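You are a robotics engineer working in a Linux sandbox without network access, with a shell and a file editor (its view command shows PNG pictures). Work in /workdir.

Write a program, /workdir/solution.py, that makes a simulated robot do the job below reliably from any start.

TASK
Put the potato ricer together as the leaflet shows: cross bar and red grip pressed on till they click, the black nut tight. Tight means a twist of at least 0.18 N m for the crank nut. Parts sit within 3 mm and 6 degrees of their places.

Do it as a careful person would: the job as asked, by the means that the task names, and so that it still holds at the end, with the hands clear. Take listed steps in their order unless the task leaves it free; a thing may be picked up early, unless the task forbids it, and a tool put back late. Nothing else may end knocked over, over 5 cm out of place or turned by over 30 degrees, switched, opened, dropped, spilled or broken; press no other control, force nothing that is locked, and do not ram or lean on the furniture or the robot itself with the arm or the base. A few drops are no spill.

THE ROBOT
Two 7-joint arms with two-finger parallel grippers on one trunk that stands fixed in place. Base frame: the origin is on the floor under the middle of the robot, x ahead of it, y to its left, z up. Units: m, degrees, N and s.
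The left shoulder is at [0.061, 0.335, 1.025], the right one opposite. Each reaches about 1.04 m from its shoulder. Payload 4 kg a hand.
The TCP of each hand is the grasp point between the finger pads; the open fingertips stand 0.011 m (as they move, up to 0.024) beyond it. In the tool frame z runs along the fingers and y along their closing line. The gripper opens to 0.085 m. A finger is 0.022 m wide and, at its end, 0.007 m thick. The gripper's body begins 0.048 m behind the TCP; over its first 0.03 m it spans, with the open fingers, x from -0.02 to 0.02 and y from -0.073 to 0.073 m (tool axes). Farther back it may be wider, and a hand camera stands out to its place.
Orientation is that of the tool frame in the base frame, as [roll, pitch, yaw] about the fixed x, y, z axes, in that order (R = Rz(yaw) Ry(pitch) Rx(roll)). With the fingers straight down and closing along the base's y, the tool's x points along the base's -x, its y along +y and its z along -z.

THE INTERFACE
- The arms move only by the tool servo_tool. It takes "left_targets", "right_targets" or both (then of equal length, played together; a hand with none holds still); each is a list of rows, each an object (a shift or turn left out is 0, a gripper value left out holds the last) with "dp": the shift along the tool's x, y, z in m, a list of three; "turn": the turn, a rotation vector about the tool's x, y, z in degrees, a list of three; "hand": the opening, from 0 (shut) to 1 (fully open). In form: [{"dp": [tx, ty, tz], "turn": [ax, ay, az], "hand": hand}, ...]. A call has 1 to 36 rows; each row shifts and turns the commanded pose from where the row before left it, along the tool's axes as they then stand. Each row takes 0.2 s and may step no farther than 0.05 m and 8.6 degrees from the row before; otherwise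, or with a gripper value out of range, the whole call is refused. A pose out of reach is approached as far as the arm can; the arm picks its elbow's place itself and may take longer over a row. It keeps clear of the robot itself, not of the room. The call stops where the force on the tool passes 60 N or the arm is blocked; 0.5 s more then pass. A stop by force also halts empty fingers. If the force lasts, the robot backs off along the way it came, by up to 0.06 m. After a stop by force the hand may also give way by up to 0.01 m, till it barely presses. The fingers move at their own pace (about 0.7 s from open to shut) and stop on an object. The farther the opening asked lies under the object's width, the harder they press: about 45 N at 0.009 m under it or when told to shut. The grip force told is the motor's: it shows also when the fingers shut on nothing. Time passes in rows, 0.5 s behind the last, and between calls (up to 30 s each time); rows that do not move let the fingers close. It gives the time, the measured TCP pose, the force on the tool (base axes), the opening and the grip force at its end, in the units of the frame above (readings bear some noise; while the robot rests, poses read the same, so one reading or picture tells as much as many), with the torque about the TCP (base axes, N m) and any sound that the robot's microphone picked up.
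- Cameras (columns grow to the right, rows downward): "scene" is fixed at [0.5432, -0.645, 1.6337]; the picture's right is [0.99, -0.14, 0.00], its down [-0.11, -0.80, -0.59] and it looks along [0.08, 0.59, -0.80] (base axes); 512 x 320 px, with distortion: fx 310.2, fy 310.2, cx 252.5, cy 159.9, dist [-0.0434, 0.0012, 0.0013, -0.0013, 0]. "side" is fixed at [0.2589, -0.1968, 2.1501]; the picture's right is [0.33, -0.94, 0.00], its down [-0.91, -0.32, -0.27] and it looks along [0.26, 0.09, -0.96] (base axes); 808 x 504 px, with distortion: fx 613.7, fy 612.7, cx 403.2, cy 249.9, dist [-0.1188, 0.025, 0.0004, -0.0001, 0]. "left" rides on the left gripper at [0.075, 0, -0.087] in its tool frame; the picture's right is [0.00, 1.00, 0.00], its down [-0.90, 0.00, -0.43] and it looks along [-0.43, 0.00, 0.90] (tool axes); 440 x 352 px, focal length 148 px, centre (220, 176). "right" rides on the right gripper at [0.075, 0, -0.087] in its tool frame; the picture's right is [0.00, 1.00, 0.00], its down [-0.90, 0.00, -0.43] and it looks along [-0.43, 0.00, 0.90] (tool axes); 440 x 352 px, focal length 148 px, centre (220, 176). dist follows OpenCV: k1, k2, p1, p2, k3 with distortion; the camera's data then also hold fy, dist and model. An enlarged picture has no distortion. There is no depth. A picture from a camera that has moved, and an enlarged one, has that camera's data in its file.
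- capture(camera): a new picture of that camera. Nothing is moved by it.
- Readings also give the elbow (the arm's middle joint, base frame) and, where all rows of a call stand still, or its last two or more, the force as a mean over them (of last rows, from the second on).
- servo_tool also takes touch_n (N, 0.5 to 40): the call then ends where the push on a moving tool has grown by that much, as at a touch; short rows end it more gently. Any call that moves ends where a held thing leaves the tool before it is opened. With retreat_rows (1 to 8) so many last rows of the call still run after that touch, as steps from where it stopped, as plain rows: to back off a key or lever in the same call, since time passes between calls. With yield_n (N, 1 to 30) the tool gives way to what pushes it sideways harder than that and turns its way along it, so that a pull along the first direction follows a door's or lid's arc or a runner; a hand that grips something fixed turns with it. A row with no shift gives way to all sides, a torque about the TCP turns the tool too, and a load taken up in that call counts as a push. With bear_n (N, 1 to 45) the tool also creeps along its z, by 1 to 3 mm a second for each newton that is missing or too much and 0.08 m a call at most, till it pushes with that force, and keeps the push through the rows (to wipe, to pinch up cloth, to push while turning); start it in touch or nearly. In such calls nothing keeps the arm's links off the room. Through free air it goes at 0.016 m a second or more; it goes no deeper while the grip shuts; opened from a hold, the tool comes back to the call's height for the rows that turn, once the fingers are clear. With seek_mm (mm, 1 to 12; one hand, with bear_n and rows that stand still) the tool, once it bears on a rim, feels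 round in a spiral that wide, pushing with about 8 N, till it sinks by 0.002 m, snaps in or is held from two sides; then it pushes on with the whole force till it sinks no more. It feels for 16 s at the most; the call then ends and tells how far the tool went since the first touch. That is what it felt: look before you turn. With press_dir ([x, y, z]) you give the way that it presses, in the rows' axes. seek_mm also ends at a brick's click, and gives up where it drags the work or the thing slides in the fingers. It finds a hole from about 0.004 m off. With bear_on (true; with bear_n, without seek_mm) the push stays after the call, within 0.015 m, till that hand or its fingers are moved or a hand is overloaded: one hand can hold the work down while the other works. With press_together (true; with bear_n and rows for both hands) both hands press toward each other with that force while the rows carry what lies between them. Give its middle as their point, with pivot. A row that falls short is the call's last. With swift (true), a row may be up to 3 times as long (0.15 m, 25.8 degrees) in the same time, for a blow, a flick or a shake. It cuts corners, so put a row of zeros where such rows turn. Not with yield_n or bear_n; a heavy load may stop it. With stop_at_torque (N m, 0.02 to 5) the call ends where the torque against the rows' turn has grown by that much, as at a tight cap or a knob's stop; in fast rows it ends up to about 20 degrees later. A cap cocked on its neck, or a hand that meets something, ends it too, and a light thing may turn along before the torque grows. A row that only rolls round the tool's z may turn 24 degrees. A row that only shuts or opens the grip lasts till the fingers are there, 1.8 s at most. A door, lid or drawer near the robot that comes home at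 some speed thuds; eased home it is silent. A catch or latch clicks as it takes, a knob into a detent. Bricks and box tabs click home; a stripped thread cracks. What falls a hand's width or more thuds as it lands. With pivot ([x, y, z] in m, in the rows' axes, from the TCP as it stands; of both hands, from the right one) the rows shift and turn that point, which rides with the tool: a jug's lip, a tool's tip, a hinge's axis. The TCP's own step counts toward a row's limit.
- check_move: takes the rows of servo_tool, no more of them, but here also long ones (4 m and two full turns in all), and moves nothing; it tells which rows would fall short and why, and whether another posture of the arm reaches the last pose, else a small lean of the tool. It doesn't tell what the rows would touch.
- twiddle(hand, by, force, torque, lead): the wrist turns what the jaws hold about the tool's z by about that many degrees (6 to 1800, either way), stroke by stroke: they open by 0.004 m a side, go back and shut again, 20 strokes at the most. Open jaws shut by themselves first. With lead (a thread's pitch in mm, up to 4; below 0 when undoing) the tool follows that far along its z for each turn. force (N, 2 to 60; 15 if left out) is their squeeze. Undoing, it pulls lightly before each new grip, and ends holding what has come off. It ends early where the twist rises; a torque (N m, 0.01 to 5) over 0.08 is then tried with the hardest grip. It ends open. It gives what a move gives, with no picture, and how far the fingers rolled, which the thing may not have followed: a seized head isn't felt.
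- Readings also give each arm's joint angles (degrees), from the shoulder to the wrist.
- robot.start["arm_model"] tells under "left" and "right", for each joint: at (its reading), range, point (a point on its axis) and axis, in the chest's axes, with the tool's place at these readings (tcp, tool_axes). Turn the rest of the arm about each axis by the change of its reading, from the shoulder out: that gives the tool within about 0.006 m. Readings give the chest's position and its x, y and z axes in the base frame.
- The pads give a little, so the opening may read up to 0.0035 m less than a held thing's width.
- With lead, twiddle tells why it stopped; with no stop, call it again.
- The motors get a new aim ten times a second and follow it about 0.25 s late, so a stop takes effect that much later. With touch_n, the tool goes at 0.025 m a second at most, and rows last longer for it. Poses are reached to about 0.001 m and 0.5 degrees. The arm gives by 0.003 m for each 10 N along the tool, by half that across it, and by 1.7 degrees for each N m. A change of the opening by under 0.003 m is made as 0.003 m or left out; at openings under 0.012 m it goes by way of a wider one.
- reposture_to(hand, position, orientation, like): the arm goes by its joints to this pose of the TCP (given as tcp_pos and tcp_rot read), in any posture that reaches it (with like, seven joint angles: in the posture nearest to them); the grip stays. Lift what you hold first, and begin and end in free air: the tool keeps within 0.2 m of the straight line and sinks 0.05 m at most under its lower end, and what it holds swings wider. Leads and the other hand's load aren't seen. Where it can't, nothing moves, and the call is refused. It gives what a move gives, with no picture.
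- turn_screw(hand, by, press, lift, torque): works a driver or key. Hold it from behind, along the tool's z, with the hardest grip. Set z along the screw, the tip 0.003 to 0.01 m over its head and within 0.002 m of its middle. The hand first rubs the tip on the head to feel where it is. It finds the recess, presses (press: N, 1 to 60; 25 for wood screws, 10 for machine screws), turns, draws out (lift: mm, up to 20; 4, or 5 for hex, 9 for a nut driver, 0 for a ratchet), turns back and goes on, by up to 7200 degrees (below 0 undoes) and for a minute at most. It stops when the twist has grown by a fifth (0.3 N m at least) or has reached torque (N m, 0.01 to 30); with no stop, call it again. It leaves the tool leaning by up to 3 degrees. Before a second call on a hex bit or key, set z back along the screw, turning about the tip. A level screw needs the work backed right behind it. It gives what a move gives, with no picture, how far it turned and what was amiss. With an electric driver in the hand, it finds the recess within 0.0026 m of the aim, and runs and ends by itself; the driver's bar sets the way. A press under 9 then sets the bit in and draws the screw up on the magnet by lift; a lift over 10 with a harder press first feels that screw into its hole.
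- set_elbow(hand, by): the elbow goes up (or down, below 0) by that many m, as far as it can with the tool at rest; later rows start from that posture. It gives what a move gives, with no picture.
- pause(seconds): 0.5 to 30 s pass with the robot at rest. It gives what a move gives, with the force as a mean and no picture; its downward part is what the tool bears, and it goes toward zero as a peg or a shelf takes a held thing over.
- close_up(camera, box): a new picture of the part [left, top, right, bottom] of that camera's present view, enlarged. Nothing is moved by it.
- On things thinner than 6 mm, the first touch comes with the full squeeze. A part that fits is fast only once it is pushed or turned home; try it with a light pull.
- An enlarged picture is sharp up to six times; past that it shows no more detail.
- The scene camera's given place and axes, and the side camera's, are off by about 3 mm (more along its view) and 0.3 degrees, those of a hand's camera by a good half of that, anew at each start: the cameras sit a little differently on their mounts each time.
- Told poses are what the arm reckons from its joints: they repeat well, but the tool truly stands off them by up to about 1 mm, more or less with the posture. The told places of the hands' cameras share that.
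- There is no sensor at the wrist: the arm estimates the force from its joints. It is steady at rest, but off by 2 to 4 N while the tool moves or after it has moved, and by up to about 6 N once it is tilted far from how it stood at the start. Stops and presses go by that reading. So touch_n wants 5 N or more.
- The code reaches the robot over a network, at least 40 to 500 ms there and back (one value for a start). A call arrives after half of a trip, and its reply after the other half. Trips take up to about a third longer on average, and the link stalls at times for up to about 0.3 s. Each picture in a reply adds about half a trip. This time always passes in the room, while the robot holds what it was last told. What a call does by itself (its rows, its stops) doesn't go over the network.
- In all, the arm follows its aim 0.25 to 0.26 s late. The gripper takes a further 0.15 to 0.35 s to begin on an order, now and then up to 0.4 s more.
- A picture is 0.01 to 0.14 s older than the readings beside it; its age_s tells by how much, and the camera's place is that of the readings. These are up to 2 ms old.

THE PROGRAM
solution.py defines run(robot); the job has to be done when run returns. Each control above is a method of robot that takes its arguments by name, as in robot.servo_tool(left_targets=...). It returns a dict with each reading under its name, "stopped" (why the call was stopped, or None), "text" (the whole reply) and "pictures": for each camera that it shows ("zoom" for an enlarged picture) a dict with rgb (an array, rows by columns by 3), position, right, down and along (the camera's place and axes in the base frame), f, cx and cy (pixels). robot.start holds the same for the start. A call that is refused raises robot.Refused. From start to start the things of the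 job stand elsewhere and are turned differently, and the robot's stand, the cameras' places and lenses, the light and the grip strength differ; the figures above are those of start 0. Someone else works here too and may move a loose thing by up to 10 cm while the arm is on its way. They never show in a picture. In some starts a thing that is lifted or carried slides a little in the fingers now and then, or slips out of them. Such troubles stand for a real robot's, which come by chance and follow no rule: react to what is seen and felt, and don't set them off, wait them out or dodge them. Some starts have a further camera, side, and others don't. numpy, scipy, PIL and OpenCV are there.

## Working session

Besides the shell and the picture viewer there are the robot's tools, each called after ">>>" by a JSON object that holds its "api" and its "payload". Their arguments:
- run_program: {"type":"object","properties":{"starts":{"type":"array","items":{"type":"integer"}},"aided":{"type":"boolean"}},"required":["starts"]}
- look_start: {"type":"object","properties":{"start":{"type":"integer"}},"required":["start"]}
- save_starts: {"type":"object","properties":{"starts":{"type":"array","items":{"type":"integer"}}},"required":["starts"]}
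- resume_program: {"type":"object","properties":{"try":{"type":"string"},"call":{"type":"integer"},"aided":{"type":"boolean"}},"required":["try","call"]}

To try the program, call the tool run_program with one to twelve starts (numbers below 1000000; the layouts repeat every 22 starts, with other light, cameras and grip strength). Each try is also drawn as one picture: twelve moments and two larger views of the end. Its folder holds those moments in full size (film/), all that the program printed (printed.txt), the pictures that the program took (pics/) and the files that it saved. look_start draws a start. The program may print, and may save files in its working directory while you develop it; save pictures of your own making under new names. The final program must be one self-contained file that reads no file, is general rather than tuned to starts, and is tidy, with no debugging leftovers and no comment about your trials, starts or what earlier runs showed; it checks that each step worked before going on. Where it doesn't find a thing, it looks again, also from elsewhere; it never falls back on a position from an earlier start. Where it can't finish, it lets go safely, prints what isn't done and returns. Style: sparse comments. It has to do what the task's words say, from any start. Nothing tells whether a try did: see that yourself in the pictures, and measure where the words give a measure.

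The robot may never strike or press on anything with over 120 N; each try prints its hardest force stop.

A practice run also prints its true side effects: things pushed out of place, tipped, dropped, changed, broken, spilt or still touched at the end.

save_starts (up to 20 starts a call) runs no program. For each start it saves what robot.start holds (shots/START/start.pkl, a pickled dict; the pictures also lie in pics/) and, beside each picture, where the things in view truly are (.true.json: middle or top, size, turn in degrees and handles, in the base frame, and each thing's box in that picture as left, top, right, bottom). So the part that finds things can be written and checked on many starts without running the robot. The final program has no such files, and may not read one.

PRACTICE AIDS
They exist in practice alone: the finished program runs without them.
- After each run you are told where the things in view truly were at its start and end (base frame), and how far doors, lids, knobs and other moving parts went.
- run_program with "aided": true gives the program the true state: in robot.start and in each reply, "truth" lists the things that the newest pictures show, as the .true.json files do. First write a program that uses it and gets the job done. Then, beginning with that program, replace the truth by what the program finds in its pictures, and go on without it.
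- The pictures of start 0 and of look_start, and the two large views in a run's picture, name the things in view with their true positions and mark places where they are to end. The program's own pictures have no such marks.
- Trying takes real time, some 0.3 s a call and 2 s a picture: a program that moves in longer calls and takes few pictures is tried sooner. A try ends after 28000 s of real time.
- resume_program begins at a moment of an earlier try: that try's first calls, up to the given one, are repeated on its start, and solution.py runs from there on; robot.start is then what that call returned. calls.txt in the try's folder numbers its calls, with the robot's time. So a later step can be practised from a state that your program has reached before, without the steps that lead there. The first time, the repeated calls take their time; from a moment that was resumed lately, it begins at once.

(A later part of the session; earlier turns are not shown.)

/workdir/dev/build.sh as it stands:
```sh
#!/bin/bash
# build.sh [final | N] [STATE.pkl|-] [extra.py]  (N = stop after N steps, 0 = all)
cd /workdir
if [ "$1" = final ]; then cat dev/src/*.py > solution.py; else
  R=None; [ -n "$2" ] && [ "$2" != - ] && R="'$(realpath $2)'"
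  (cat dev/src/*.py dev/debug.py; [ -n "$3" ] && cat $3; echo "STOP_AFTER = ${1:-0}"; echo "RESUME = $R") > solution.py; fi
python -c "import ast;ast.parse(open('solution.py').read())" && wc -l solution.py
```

View /workdir/runs/050_start103/film.png

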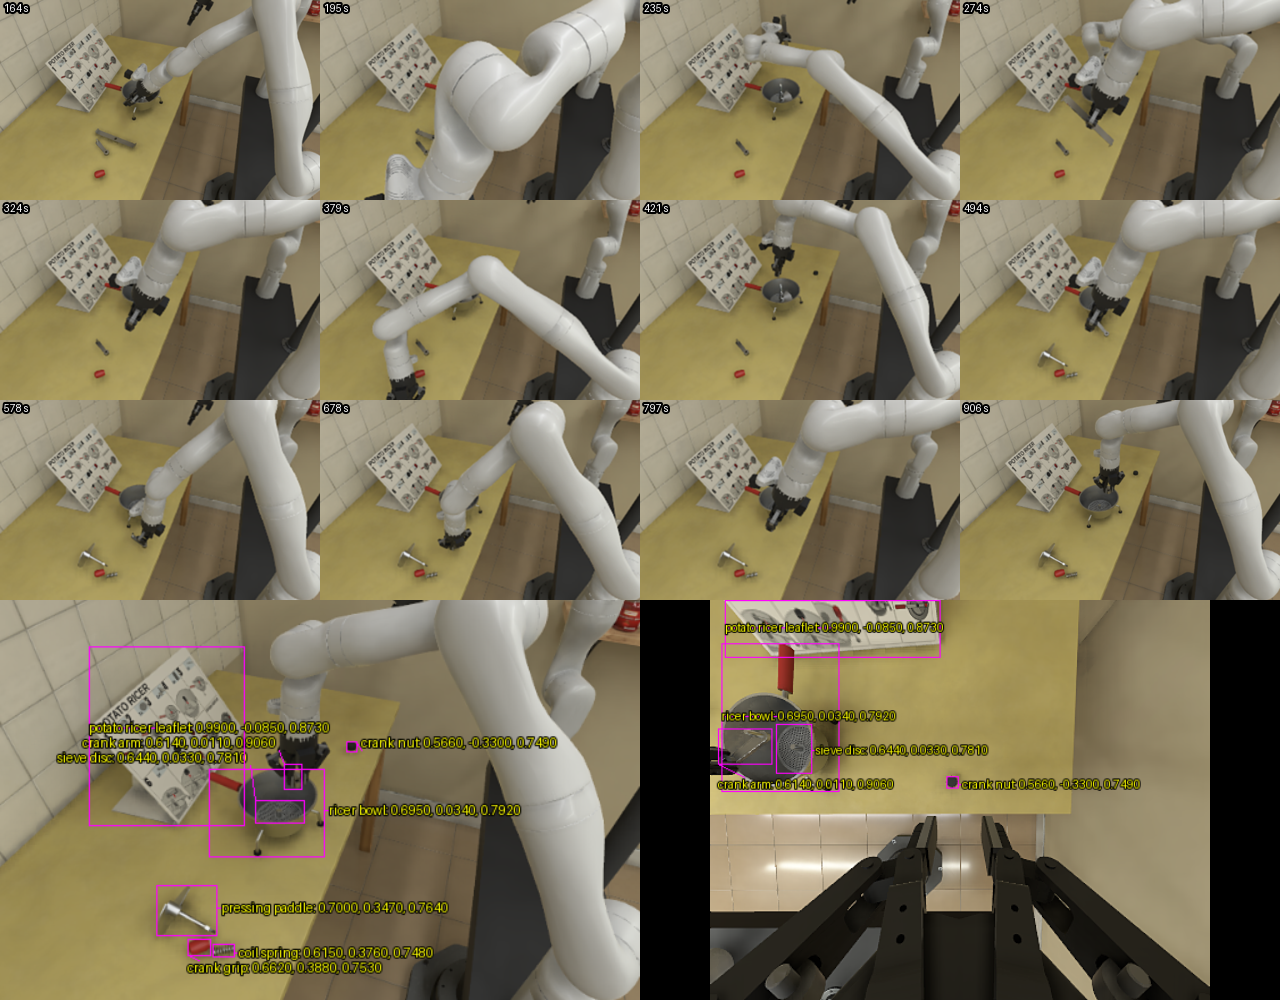

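```bash
cd /workdir; cd dev && python kin.py 0 4 6 16 20 2>&1 | cut -c1-200; cd .. && dev/build.sh 0 && cat dev/an.py | head -40
```

```text
 0 |di r10:1 |pa r10:0 |sp r10:0 |ba l10:8s r10:1 |cr l20:2 |nu r10:0 [r0 200] |gr l40:17 l-20:7 l10:0 |bo || room 11 press L0.730 t357 cpu8
 4 |di r10:1 |pa r10:0 |sp r10:0 |ba r20:1 |cr l10:0 |nu r10:0 [l0 200] |gr r65:26 r-20:7 r-0:0 |bo || room 3 grip L0.731 t341 cpu10
 6 |di r10:0 |pa r10:0 |sp r20:0 |ba l-0:8s l10:1 |cr l10:0 |nu l10:0 [l0 210] |gr l30:16 r-20:7 l-0:0 |bo || room 6 grip L0.725 t365 cpu7
16 |di r-0:0 |pa r10:0 |sp r-0:0 |ba l10:9s l20:1 |cr l10:1 |nu l45:9 l10:0 [r0 210] |gr l-20:9 l10:0 |bo || room 11 press L0.709 t360 cpu7
20 |di r10:0 |pa r10:0 |sp r10:0 |ba l20:8 l20:1 |cr l10:0 |nu r10:0 [l0 200] |gr l10:12 l-20:7 l-0:0 |bo || room 11 press L0.730 t343 cpu6
2076 solution.py
"""anomalies of a run: python an.py NNN"""
import sys,glob,re
for d in sorted(glob.glob(f'/workdir/runs/{sys.argv[1]}_start*')):
    try: L=open(d+'/log.txt').read().replace('(','').replace(')','').splitlines()
    except OSError: continue
    print('==',d.split('/')[-1]); st=[]
    for l in L:
        b=l.split('] ',1)[1].strip() if '] ' in l else l; t=l.split(']')[0]+']'
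        f=lambda p:[float(x) for x in re.findall(p,b)]
        if b.startswith('stroke'): st.append(b.split('post')[0][12:]); continue
        show=False
        if b.startswith('!!'): show='together' not in b and 'clicks' not in b; b=b.split('[')[0]
        elif b.startswith(('fail','cannot')) or ' NO' in b or 'Error' in l or 'File' in l: show=True
        elif b.startswith('*'): show='heard: snap' not in b and 'went since' not in b
        elif b.startswith('bear') and 'seek' in b: show=True; b='seek h'+b.split(' h ')[-1]
        elif b.startswith('crank'): show=f(r'crank ([\d.]+)')[0]<.3
        elif b.startswith('sight'): show=f(r' ([\d.]+) seen')[0]<.2
        elif b.startswith('nut '): show=f(r'nut \w+ ([\d.]+)')[0]<.28
        elif b.startswith('bowl'): show=f(r'score ([\d.]+)')[0]<.35 or f(r'moved ([\d.]+)')[0]>6
        elif b.startswith('inspect'): show=f(r' ([\d.]+) seen')[0]<.25
        elif b.startswith('plan'): show=f(r'cost ([\d.]+)')[0]>18
        elif b.startswith('held'): show=f(r'gain ([-\d.]+)')[0]>.4
        elif b.startswith('calib'): show=f(r'calib \w+ ([\d.]+)')[0]<.4
        if show: print(t,b[:140])
    print('   nut:',' '.join(st[-2:]))
```

>>> {"api": "run_program", "payload": {"starts": [200,201,202,203], "aided": true}}

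```text
start 200: the program ran to its end; ended at 714 s after 522 calls; force stops 0; side effects: none; picture: runs/051_start200/film.png
truly, at the start (base frame, m): ricer bowl middle [0.644, -0.028, 0.792], turned -95.0 degrees; sieve disc middle [0.572, -0.27, 0.751], turned -80.0 degrees; pressing paddle middle [0.761, -0.343, 0.794], turned 1.0 degrees; coil spring middle [0.521, -0.392, 0.76], turned -176.0 degrees; crank arm middle [0.752, 0.244, 0.754], turned 89.0 degrees; cross bar middle [0.815, 0.063, 0.752], turned 104.0 degrees; crank nut middle [0.681, -0.525, 0.749], turned 154.0 degrees; crank grip middle [0.648, 0.179, 0.753], turned -172.0 degrees
truly, at the end (base frame, m): ricer bowl middle [0.643, -0.029, 0.792], turned -96.0 degrees; sieve disc middle [0.647, -0.08, 0.781], turned -51.0 degrees; pressing paddle middle [0.647, -0.08, 0.827], turned 6.0 degrees; coil spring middle [0.647, -0.08, 0.822], turned -106.0 degrees; crank arm middle [0.614, -0.084, 0.872], turned -174.0 degrees; cross bar middle [0.646, -0.08, 0.845], turned 85.0 degrees; crank nut middle [0.647, -0.08, 0.88], turned 85.0 degrees; crank grip middle [0.606, -0.058, 0.791], turned -16.0 degrees
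[630] Trying again: the red grip does not click.
[643] Trying again: the end of the crank is not to be seen.
[651] Trying again: the end of the crank is not to be seen.
[660] Trying again: the end of the crank is not to be seen.
[668] Trying again: the end of the crank is not to be seen.
[677] Trying again: the end of the crank is not to be seen.
[686] Trying again: the end of the crank is not to be seen.
[695] Trying again: the end of the crank is not to be seen.
[703] Trying again: the end of the crank is not to be seen.
[711] Gave up, since the end of the crank is not to be seen. Not done: press the red grip home, turn the crank away from the handle.
[714] c-p 0 n-p 79 c-b -78 n [ 0.647 -0.08 ] 0.87 tilt 0 clicks 1 twist 0.35 cpu 64

start 201: the program ran to its end; ended at 640 s after 446 calls; force stops 0; side effects: none; picture: runs/051_start201/film.png
truly, at the start (base frame, m): ricer bowl middle [0.676, -0.048, 0.792], turned 86.0 degrees; sieve disc middle [0.541, -0.304, 0.751], turned -117.0 degrees; pressing paddle middle [0.739, -0.304, 0.794], turned -6.0 degrees; coil spring middle [0.536, -0.424, 0.76], turned -21.0 degrees; crank arm middle [0.727, 0.246, 0.754], turned 108.0 degrees; cross bar middle [0.631, 0.277, 0.752], turned 79.0 degrees; crank nut middle [0.673, -0.443, 0.749], turned -1.0 degrees; crank grip middle [0.831, 0.119, 0.753], turned -7.0 degrees
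truly, at the end (base frame, m): ricer bowl middle [0.676, -0.048, 0.792], turned 86.0 degrees; sieve disc middle [0.671, 0.001, 0.781], turned -87.0 degrees; pressing paddle middle [0.671, 0.002, 0.827], turned -94.0 degrees; coil spring middle [0.671, 0.003, 0.822], turned -39.0 degrees; crank arm middle [0.673, 0.037, 0.872], turned 85.0 degrees; cross bar middle [0.671, 0.002, 0.845], turned -94.0 degrees; crank nut middle [0.671, 0.003, 0.88], turned 180.0 degrees; crank grip middle [0.676, 0.073, 0.883], turned -97.0 degrees
[635] The potato ricer is put together.
[640] c-p -1 n-p -86 c-b -1 n [0.671 0.003] 0.87 tilt 1 clicks 2 twist 0.41 cpu 44

start 202: the program ran to its end; ended at 815 s after 562 calls; force stops 0; side effects: none; picture: runs/051_start202/film.png
truly, at the start (base frame, m): ricer bowl middle [0.661, 0.05, 0.792], turned -90.0 degrees; sieve disc middle [0.609, -0.247, 0.751], turned -95.0 degrees; pressing paddle middle [0.778, -0.377, 0.794], turned -75.0 degrees; coil spring middle [0.626, -0.343, 0.76], turned 74.0 degrees; crank arm middle [0.748, 0.346, 0.754], turned -145.0 degrees; cross bar middle [0.52, 0.219, 0.752], turned 82.0 degrees; crank nut middle [0.717, -0.162, 0.749], turned 158.0 degrees; crank grip middle [0.83, -0.005, 0.753], turned -102.0 degrees
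truly, at the end (base frame, m): ricer bowl middle [0.663, 0.05, 0.792], turned -90.0 degrees; sieve disc middle [0.672, 0.001, 0.781], turned -81.0 degrees; pressing paddle middle [0.671, 0.0, 0.827], turned 92.0 degrees; coil spring middle [0.671, 0.001, 0.822], turned -135.0 degrees; crank arm middle [0.672, -0.034, 0.872], turned -89.0 degrees; cross bar middle [0.671, 0.0, 0.845], turned 97.0 degrees; crank nut middle [0.671, -0.001, 0.88], turned 81.0 degrees; crank grip middle [0.672, -0.07, 0.883], turned -103.0 degrees
[200] Trying again: something slipped out of the right hand.
[229] Trying again: something slipped out of the right hand.
[256] Trying again: the cross bar does not click.
[291] Trying again: something slipped out of the left hand.
[810] The potato ricer is put together.
[815] c-p -1 n-p -11 c-b 1 n [ 0.671 -0.001] 0.87 tilt 1 clicks 2 twist 0.53 cpu 59

start 203: the program ran to its end; ended at 588 s after 447 calls; force stops 0; side effects: none; picture: runs/051_start203/film.png
truly, at the start (base frame, m): ricer bowl middle [0.656, -0.003, 0.792], turned -87.0 degrees; sieve disc middle [0.561, -0.284, 0.751], turned -91.0 degrees; pressing paddle middle [0.723, -0.273, 0.794], turned 85.0 degrees; coil spring middle [0.671, -0.411, 0.76], turned -143.0 degrees; crank arm middle [0.74, 0.333, 0.754], turned -139.0 degrees; cross bar middle [0.62, 0.207, 0.752], turned -14.0 degrees; crank nut middle [0.81, -0.111, 0.749], turned 107.0 degrees; crank grip middle [0.572, 0.315, 0.753], turned -87.0 degrees
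truly, at the end (base frame, m): ricer bowl middle [0.654, -0.004, 0.792], turned -87.0 degrees; sieve disc middle [0.665, -0.052, 0.781], turned -64.0 degrees; pressing paddle middle [0.665, -0.052, 0.827], turned -86.0 degrees; coil spring middle [0.665, -0.052, 0.822], turned 14.0 degrees; crank arm middle [0.667, -0.087, 0.872], turned -86.0 degrees; cross bar middle [0.665, -0.053, 0.845], turned -87.0 degrees; crank nut middle [0.665, -0.053, 0.88], turned -6.0 degrees; crank grip middle [0.67, -0.123, 0.883], turned 35.0 degrees
[585] The potato ricer is put together.
[588] c-p 0 n-p 80 c-b 1 n [ 0.665 -0.053] 0.87 tilt 1 clicks 2 twist 0.37 cpu 45
```

```bash
cd /workdir; awk '/STEP 9/,0' runs/051_start200/log.txt | cut -c1-220 | head -64; echo ======; awk '/STEP 3/,/STEP 5/' runs/051_start202/log.txt | cut -c1-200
```

```text
[479|338] STEP 9 grip
[482|343] truth {'arm': ([0.614, -0.075, 0.872], 175.0, 1), 'grip': ([0.648, 0.179, 0.753], -172.0, 85)}
[482|343] survey 4 {'bowl': ([0.646, -0.079], -95, 0), 'grip': ([0.628, 0.175], -176, 83)}
[482|344]   ident left grip [(0.61), (0.6), (0.36), (0.36)] 0.61 seen 1.00 err [-1.3 -2.   1. ] yaw 0.9 tilt 83.0/85 z [0.738, 0.769]
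[482|344] plan grip left cost 14.3 stage [0.645 0.178 0.765] [-36.  -0.   0.] -> [0.601 0.32  0.752] [-45.  -0.   0.] slide [0. 0.]
[489|347]   ident left grip [(0.52), (0.52), (0.33), (0.33)] 0.52 seen 1.00 err [-1.5 -1.3  1. ] yaw -0.3 tilt 83.0/85 z [0.738, 0.769]
[489|348]   inspect grip 0.49 seen 1.00 err [-1.5 -1.2  1. ] yaw -0.4 tilt 83.0/85 z [0.738, 0.769]
[496|353]   held grip 0.40 gain 0.18 gap 0.0391 d [ 0.1 -0.2  0.8] rot -4.0 | nominal err [-1.5 -1.2  1. ] yaw 3.6 tilt 83.0/85 z [0.738, 0.769]
[499|356]   held grip 0.42 gain 0.01 gap 0.0391 d [-0.4 -0.5  0.8] rot -4.2 | nominal err [-0.5 -1.2 -0. ] yaw 2.1 tilt 83.0/85 z [0.759, 0.79]
[502|358]    feel True f [-1.4  0.8  0.5] h -113.4
[504|360] plan grip left cost 7.0 stage [0.628 0.32  0.769] [  0. -20.   0.] -> [0.6  0.32 0.74] [30. 63.  0.] slide [0. 0.]
[506|363]   ident left grip [(0.49), (0.49), (0.34), (0.34)] 0.49 seen 1.00 err [ 0.1 -1.3  1. ] yaw 72.6 tilt 83.0/85 z [0.734, 0.772]
[506|364]   inspect grip 0.43 seen 1.00 err [ 0.1 -1.4  1. ] yaw 73.1 tilt 83.0/85 z [0.734, 0.772]
[516|372]   held grip 0.55 gain 0.27 gap 0.0273 d [0.2 0.1 0.4] rot -3.3 | nominal err [ 0.  -1.2  1. ] yaw 73.1 tilt 83.0/85 z [0.734, 0.772]
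[521|375]   held grip 0.64 gain 0.00 gap 0.0273 d [0.  0.2 0.4] rot -3.2 | nominal err [-1.9 -2.2 -0.9] yaw 14.9 tilt 0.3/2 z [0.76, 0.8]
[524|377]    feel True f [ 0.   1.7 -0.8] h -125.8
[526|379] plan grip left cost 0.1 FINAL [0.599 0.32  0.781] [ 0. 10.  0.] -> [ 0.577 -0.073  0.865] [-45.  10.   0.] slide [0. 0.]
[528|382]   ident left grip [(0.68), (0.68), (0.3), (0.23)] 0.68 seen 1.00 err [-0.6 -1.8  0.3] yaw 15.0 tilt 0.0/0 z [0.74, 0.779]
[528|383]   inspect grip 0.62 seen 1.00 err [-0.4 -2.   0.3] yaw 15.0 tilt 0.0/0 z [0.74, 0.779]
[536|389]   held grip 0.52 gain 0.01 gap 0.0273 d [-0.7  0.2  0.9] rot -0.8 | nominal err [-0.4 -1.7 -0.7] yaw 15.0 tilt 0.0/0 z [0.74, 0.779]
[540|392]   bowl moved 1.0 score 0.49 err [-2.5 -1.3] yaw -0.5 tilt 0.0/0 z [0.74, 0.844]
[540|392]   crank 0.48 0.40 ends [(0.48), (0.16), (0.14), (0.13)] err [-0.3 -2.1  1. ] yaw -0.4 tilt 0.0/1 z [0.858, 0.887]
[540|393]   sight crank 0.43 seen 0.53 d [ 0.4 -0.8] err [ 0.2 -2.8  1. ] yaw -0.7 tilt 0.0/1 z [0.858, 0.887]
[540|394]   held grip 0.48 gain 0.01 gap 0.0273 d [-0.   0.2  0.2] rot 0.5 | nominal err [-0.6 -2.1  0.1] yaw 14.9 tilt 0.1/0 z [0.898, 0.938]
[545|398]    aligned [ 0.12 -0.75 -0.2 ] 0.10deg
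[546|399]    feel True f [-0.6  0.8 -1.8] h 20.2
[562|400]    * the left tool went since the first touch: [0.0088, -0.0002, -0.0067] | stopped in row 4 (left hand): it sank and bears again, or is held from two sides; the commanded pose is now th
[562|400]    bear 10 {'seek_mm': 3} f [ 0.7  0.9 -1.5] h 13.7
[564|401]    feel True f [ 1.4  1.6 -1.5] h 13.0
[581|402]    * the left tool went since the first touch: [-0.0021, -0.0011, -0.0005]
[581|402]    bear 10 {'seek_mm': 3} f [5.9 0.5 6.1] h 12.4
[585|406]    feel True f [0.3 1.6 0. ] h 12.7
[586|409]   bowl moved 1.9 score 0.49 err [-2.7 -1.8] yaw -0.4 tilt 0.0/0 z [0.74, 0.844]
[586|409]   crank 0.46 0.39 ends [(0.46), (0.46), (0.19), (0.16)] err [-0.9 -1.5 -0. ] yaw -1.4 tilt 0.0/0 z [0.859, 0.887]
[586|410]   sight crank 0.44 seen 0.52 d [0.7 0.3] err [-0.2 -1.4 -0. ] yaw -1.0 tilt 0.0/0 z [0.859, 0.887]
[586|411]   held grip 0.44 gain 0.29 gap 0.0273 d [ 1.3  0.4 -1.3] rot -15.2 | nominal err [ 0.5 -2.1 -1.8] yaw 11.1 tilt 0.3/28 z [0.895, 0.946]
[592|415]    aligned [ 0.19 -0.14  0.15] 0.33deg
[593|416]    feel True f [ 1.3  0.5 -0.8] h 23.1
[606|417]    * the left tool went since the first touch: [-0.0064, 0.0022, -0.043] | stopped in row 4 (left hand): it sank and bears again, or is held from two sides; the commanded pose is now th
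[606|417]    bear 10 {'seek_mm': 3} f [ 1.6  1.4 -1.3] h -20.1
[606|418]   held grip 0.50 gain 0.29 gap 0.0273 d [-0.1  0.1  1.4] rot -0.8 | nominal err [ 2.2 -4.4  0.2] yaw 12.9 tilt 0.8/19 z [0.84, 0.888]
[608|419]    bear 18 {} f [ 0.4  3.1 16.6] h -21.6
[614|425] STEP 10 None
[617|427]    aligned [ 0.19 -0.43  0.4 ] 0.25deg
[620|429]    bear 22 {} f [-0.1  1.9 -1.2] [ 0.5703 -0.0662  0.8858]
[622|430]    bear 32 {} f [-6.1  8.3 24.2] [ 0.5704 -0.0666  0.8674]
[623|431]    bear 40 {} f [-10.7  12.3  40.4] [ 0.5705 -0.0666  0.8673]
[625|432]    bear 45 {} f [-12.3  13.7  45.7] [ 0.5705 -0.0666  0.8673]
[630|438] !! Trying again: the red grip does not click. [35. 52. -8. 40.  7. 87.  4.] [-47.   8. -48.  99.   7.  54.  -3.]
[636|445] truth {'arm': ([0.614, -0.084, 0.872], -174.0, 0)}
[636|445] survey 4 {'bowl': ([0.646, -0.08], -96, 0)}
[640|447]   bowl moved 0.6 score 0.56 err [-0.6 -0.4] yaw 0.2 tilt 0.0/0 z [0.74, 0.844]
[640|447]   crank 0.21 0.26 ends [(0.21), (0.17), (0.14), (0.14)] err [2.1 1.5 1. ] yaw -6.7 tilt 0.0/0 z [0.858, 0.887]
[643|449]   bowl moved 0.8 score 0.53 err [-1.4 -0.2] yaw -0.2 tilt 0.0/0 z [0.74, 0.844]
[643|449]   crank 0.15 0.14 ends [(0.15), (0.13), (0.13), (0.12)] err [ 2.4 -4.9  1. ] yaw 9.0 tilt 0.0/0 z [0.858, 0.887]
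[643|449] fail sight [(0.1), (0.14), (0.11), (0.13), (0.05), (0.1)]
[643|449] !! Trying again: the end of the crank is not to be seen. [  0.   4.   5. 100.  -2.  54.   5.] [  9.  47. -39.  56.  28.  84. -41.]
[646|454] truth {'arm': ([0.614, -0.084, 0.872], -174.0, 0)}
[646|454] survey 4 {'bowl': ([0.645, -0.08], -96, 0)}
[649|456]   bowl moved 2.0 score 0.51 err [0.3 0.6] yaw 0.4 tilt 0.0/0 z [0.74, 0.844]
[649|456]   crank 0.18 0.27 ends [(0.18), (0.17), (0.16), (0.14)] err [1.6 1.5 1. ] yaw -4.4 tilt 0.0/0 z [0.858, 0.887]
[651|458]   bowl moved 1.8 score 0.58 err [-1.1 -0.4] yaw -0.2 tilt 0.0/0 z [0.74, 0.844]
[651|458]   crank 0.14 0.35 ends [(0.15), (0.14), (0.14), (0.12)] err [39.3 38.9  1. ] yaw -102.8 tilt 0.0/0 z [0.858, 0.887]
[651|458] fail sight [(0.1), (0.14), (0.1), (0.14), (0.04), (0.1)]
======
[129|103] STEP 3 bar
[134|109] truth {'arm': ([0.748, 0.346, 0.754], -145.0, 0), 'bar': ([0.52, 0.219, 0.752], 82.0, 0), 'nut': ([0.717, -0.162, 0.749], 158.0, 0), 'grip': ([0.83, -0.005, 0.753], -102.0, 85)}
[134|109] survey 4 {'bowl': ([0.67, -0.0], -90, 0), 'bar': ([0.521, 0.219], 82, 0), 'crank': ([0.778, 0.367], -146, 0), 'grip': ([0.829, -0.023], -101, 83), 'nut': ([0.72, -0.161], -2, 0)}
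[134|110]   ident left bar [(0.63), (0.62)] 0.63 seen 1.00 err [1.1 1.2 0. ] yaw -0.3 tilt 0.0/0 z [0.74, 0.764]
[134|110] plan bar right cost 1.5 FINAL [0.521 0.218 0.77 ] [82. 20.  0.] -> [0.672 0.    0.834] [90. 20.  0.] slide [0. 0.]
[146|115]   ident right bar [(0.65), (0.65)] 0.65 seen 1.00 err [1.1 0.2 0. ] yaw -0.5 tilt 0.0/0 z [0.74, 0.764]
[146|116]   inspect bar 0.68 seen 0.58 err [ 1.2 -0.1  0. ] yaw -0.5 tilt 0.0/0 z [0.74, 0.764]
[154|122]   held bar 0.59 gain 0.01 gap 0.022 d [ 0.2  0.1 -0.8] rot -0.7 | nominal err [ 1.2 -0.1  0. ] yaw -0.5 tilt 0.0/0 z [0.74, 0.764]
[159|125]   bowl moved 1.8 score 0.55 err [ 0.4 -1.7] yaw 0.3 tilt 0.0/0 z [0.74, 0.844]
[159|126]   sight paddle 0.26 seen 1.00 d [-0.4 -0.7] err [ 1.1 -0.6  0.5] yaw -179.3 tilt 0.0/0 z [0.773, 0.882]
[159|127]   held bar 0.50 gain -0.00 gap 0.022 d [ 0.3  0.  -0.8] rot -0.7 | nominal err [ 1.2 -0.6  0.2] yaw 0.3 tilt 0.2/0 z [0.883, 0.908]
[164|131]    aligned [ 0.43  0.51 -0.1 ] 0.50deg
[166|132]    feel True f [-1.2 -1.7 -0.1] h 13.5
[172|133]    * the right tool went since the first touch: [0.0015, -0.0001, -0.0148] | stopped in row 4 (right hand): it sank and bears again, or is held from two sides; the commanded pose is now t
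[172|133]    bear 10 {'seek_mm': 3} f [-1.3 -0.6  0.1] h -1.3
[172|134]   held bar 0.48 gain 0.01 gap 0.022 d [-0.7 -0.1  1.4] rot 0.7 | nominal err [ 0.8 -0.9 -0.3] yaw 0.2 tilt 0.4/0 z [0.833, 0.857]
[174|135]    bear 18 {} f [-7.3 -4.2 16.8] h -1.4
[181|141] STEP 4 None
[186|144]    aligned [0.24 0.43 0.25] 0.39deg
[188|145]    feel True f [-0.8 -0.9  0. ] [0.6792 0.0047 0.8833]
[190|146]    bear 22 {} f [-6.5 -4.1 22.6] [0.6799 0.0045 0.8833]
[192|147]    bear 32 {} f [-5.1 -2.6 32.7] [0.6814 0.0069 0.883 ]
[194|148]    bear 40 {} f [-7.9 -4.3 40.7] [0.6815 0.0068 0.8829]
[195|149]    bear 45 {} f [-9.1 -5.2 45. ] [0.6816 0.0072 0.8831]
[197|150]    * stopped in row 1 (right hand): the arm was blocked (hand on something outside); the commanded pose is now the 
[197|150]    feel True f [-3.2 -0.4  2.2] [0.682  0.0079 0.8834]
[198|151]    * stopped in row 1 (right hand): the held thing left the tool; the commanded pose is now the measured one
[200|152] !! Trying again: something slipped out of the right hand. [ -5.   4.  -1. 100.  -1.  53.   3.] [ 22.  56. -12.  43.   5.  72.  31.]
[203|157] truth {'arm': ([0.748, 0.346, 0.754], -145.0, 0), 'nut': ([0.717, -0.162, 0.749], 158.0, 0), 'grip': ([0.83, -0.005, 0.753], -102.0, 85)}
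[203|157] survey 4 {'bowl': ([0.674, -0.001], -90, 0), 'crank': ([0.778, 0.366], -146, 0), 'grip': ([0.842, 0.013], 60, 83), 'nut': ([0.72, -0.161], -2, 0)}
[209|159]   bowl moved 3.5 score 0.57 err [-0.3  0. ] yaw -0.1 tilt 0.0/0 z [0.74, 0.844]
[209|160]   sight paddle 0.28 seen 1.00 d [ 0.  -0.2] err [ 2.2  0.5 -0.5] yaw -178.6 tilt 0.0/3 z [0.77, 0.886]
[215|165]    aligned [ 0.13  0.18 -0.45] 0.41deg
[217|166]    feel True f [-2.1  1.3 -1.1] [0.6808 0.0016 0.8834]
[219|167]    bear 22 {} f [-8.3 -2.3 21.1] [0.681  0.0021 0.883 ]
[221|168]    bear 32 {} f [-7.3 -4.5 32.8] [0.6824 0.0027 0.8829]
[223|169]    bear 40 {} f [-10.8  -6.6  40.5] [0.6824 0.0028 0.8828]
[225|170]    bear 45 {} f [-11.8  -5.9  44.9] [0.6824 0.0031 0.8832]
[226|171]    * stopped in row 1 (right hand): the arm was blocked (hand on something outside); the commanded pose is now the 
[226|171]    feel True f [-3.  -1.3  2.1] [0.6833 0.0034 0.8839]
[227|172]    * stopped in row 1 (right hand): the held thing left the tool; the commanded pose is now the measured one
[229|173] !! Trying again: something slipped out of the right hand. [ -5.   4.  -1. 100.  -1.  53.   3.] [ 29.  55.  -3.  45.   8.  71. -33.]
[232|178] truth {'arm': ([0.748, 0.346, 0.754], -145.0, 0), 'nut': ([0.717, -0.162, 0.749], 158.0, 0), 'grip': ([0.83, -0.005, 0.753], -102.0, 85)}
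[232|178] survey 4 {'bowl': ([0.671, 0.0], -90, 0), 'crank': ([0.778, 0.366], -146, 0), 'grip': ([0.829, -0.023], -99, 83), 'nut': ([0.719, -0.161], 4, 0)}
[237|180]   bowl moved 1.3 score 0.46 err [-1.5 -0.3] yaw -0.2 tilt 0.0/0 z [0.74, 0.844]
[237|181]   sight paddle 0.31 seen 1.00 d [-0.1 -0. ] err [ 1.5  0.8 -0.5] yaw -178.3 tilt 0.0/3 z [0.77, 0.886]
[244|186]    aligned [ 0.89 -0.    0.35] 0.29deg
[246|187]    feel True f [ 1.  -0.2 -0.5] [0.6797 0.002  0.8826]
[248|188]    bear 22 {} f [-5.8  3.6 21.2] [0.6798 0.0016 0.8824]
[250|189]    bear 32 {} f [-9.5  4.7 31.5] [0.6802 0.0011 0.8824]
[252|190]    bear 40 {} f [-12.3   6.1  40.8] [0.6803 0.001  0.8823]
[253|191]    bear 45 {} f [-13.8   7.1  45.4] [0.6804 0.0009 0.8822]
[256|192]    feel True f [1.1 0.  0.9] [0.6819 0.0009 0.8826]
[256|193] !! Trying again: the cross bar does not click. [ 28.  55.  -5.  44.   9.  73. -32.] [ -3.   4.   0. 100.  -1.  54.   4.]
[262|200] truth {'arm': ([0.748, 0.346, 0.754], -145.0, 0), 'nut': ([0.717, -0.162, 0.749], 158.0, 0), 'grip': ([0.83, -0.005, 0.753], -102.0, 85)}
[262|200] survey 4 {'bowl': ([0.67, -0.0], -90, 0), 'crank': ([0.778, 0.367], -146, 0), 'grip': ([0.828, -0.023], -103, 83), 'nut': ([0.72, -0.161], 0, 0)}
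[267|202]   bowl moved 2.2 score 0.44 err [-3.  -1.9] yaw -0.4 tilt 0.0/0 z [0.74, 0.844]
[267|203]   sight paddle 0.31 seen 1.00 d [0.5 0.3] err [ 1.3 -0.2 -0.5] yaw -179.4 tilt 0.0/2 z [0.771, 0.884]
[276|209]    aligned [ 0.29 -0.29  0.25] 0.32deg
[277|210]    feel True f [1.1 0.1 0.1] [0.6796 0.0003 0.8826]
[279|211]    bear 22 {} f [-6.6  3.2 21.7] [ 0.6795 -0.0001  0.8823]
[281|212]    bear 32 {} f [-9.   6.5 31.5] [0.6807 0.001  0.8826]
[283|213]    bear 40 {} f [-12.1   8.3  39.9] [0.6808 0.0008 0.8826]
[285|214]    bear 45 {} f [-14.9   9.   45.7] [0.6808 0.0007 0.8825]
[289|219]    * stopped in row 1 (left hand): the held thing left the tool; the commanded pose is now the measured one
[291|220] !! Trying again: something slipped out of the left hand. [ 28.  56.  -6.  46.  10.  71. -34.] [ -3.   4.   0. 100.  -1.  54.   4.]
[294|225] truth {'arm': ([0.748, 0.346, 0.754], -145.0, 0), 'nut': ([0.717, -0.162, 0.749], 158.0, 0), 'grip': ([0.83, -0.005, 0.753], -102.0, 85)}
[294|225] survey 4 {'bowl': ([0.673, 0.001], -90, 0), 'crank': ([0.778, 0.367], -146, 0), 'grip': ([0.828, -0.023], -103, 83), 'nut': ([0.72, -0.161], -2, 0)}
[300|227]   bowl moved 3.2 score 0.48 err [-0.9 -0.6] yaw -0.1 tilt 0.0/0 z [0.74, 0.844]
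[300|228]   sight paddle 0.27 seen 0.93 d [-0.5 -0.2] err [ 0.2 -0.1  0.5] yaw -179.1 tilt 0.0/0 z [0.773, 0.882]
[305|232]    aligned [ 0.26 -0.16 -0.45] 0.30deg
[309|234]    * heard: snap
[309|234]    bear 22 {} f [-5.9  2.3 21.6] [ 0.6777 -0.0009  0.8825]
[313|239] STEP 5 crank
```

```bash
cd /workdir; wc -l dev/src/*; ls runs | tail -8
```

```text
  103 dev/src/10_geom.py
  239 dev/src/20_models.py
  148 dev/src/30_fit.py
  164 dev/src/35_survey.py
  240 dev/src/40_hand.py
  256 dev/src/50_plan.py
  772 dev/src/60_job.py
 1922 total
047_start102
047_start103
049_start103
050_start103
051_start200
051_start201
051_start202
051_start203
```

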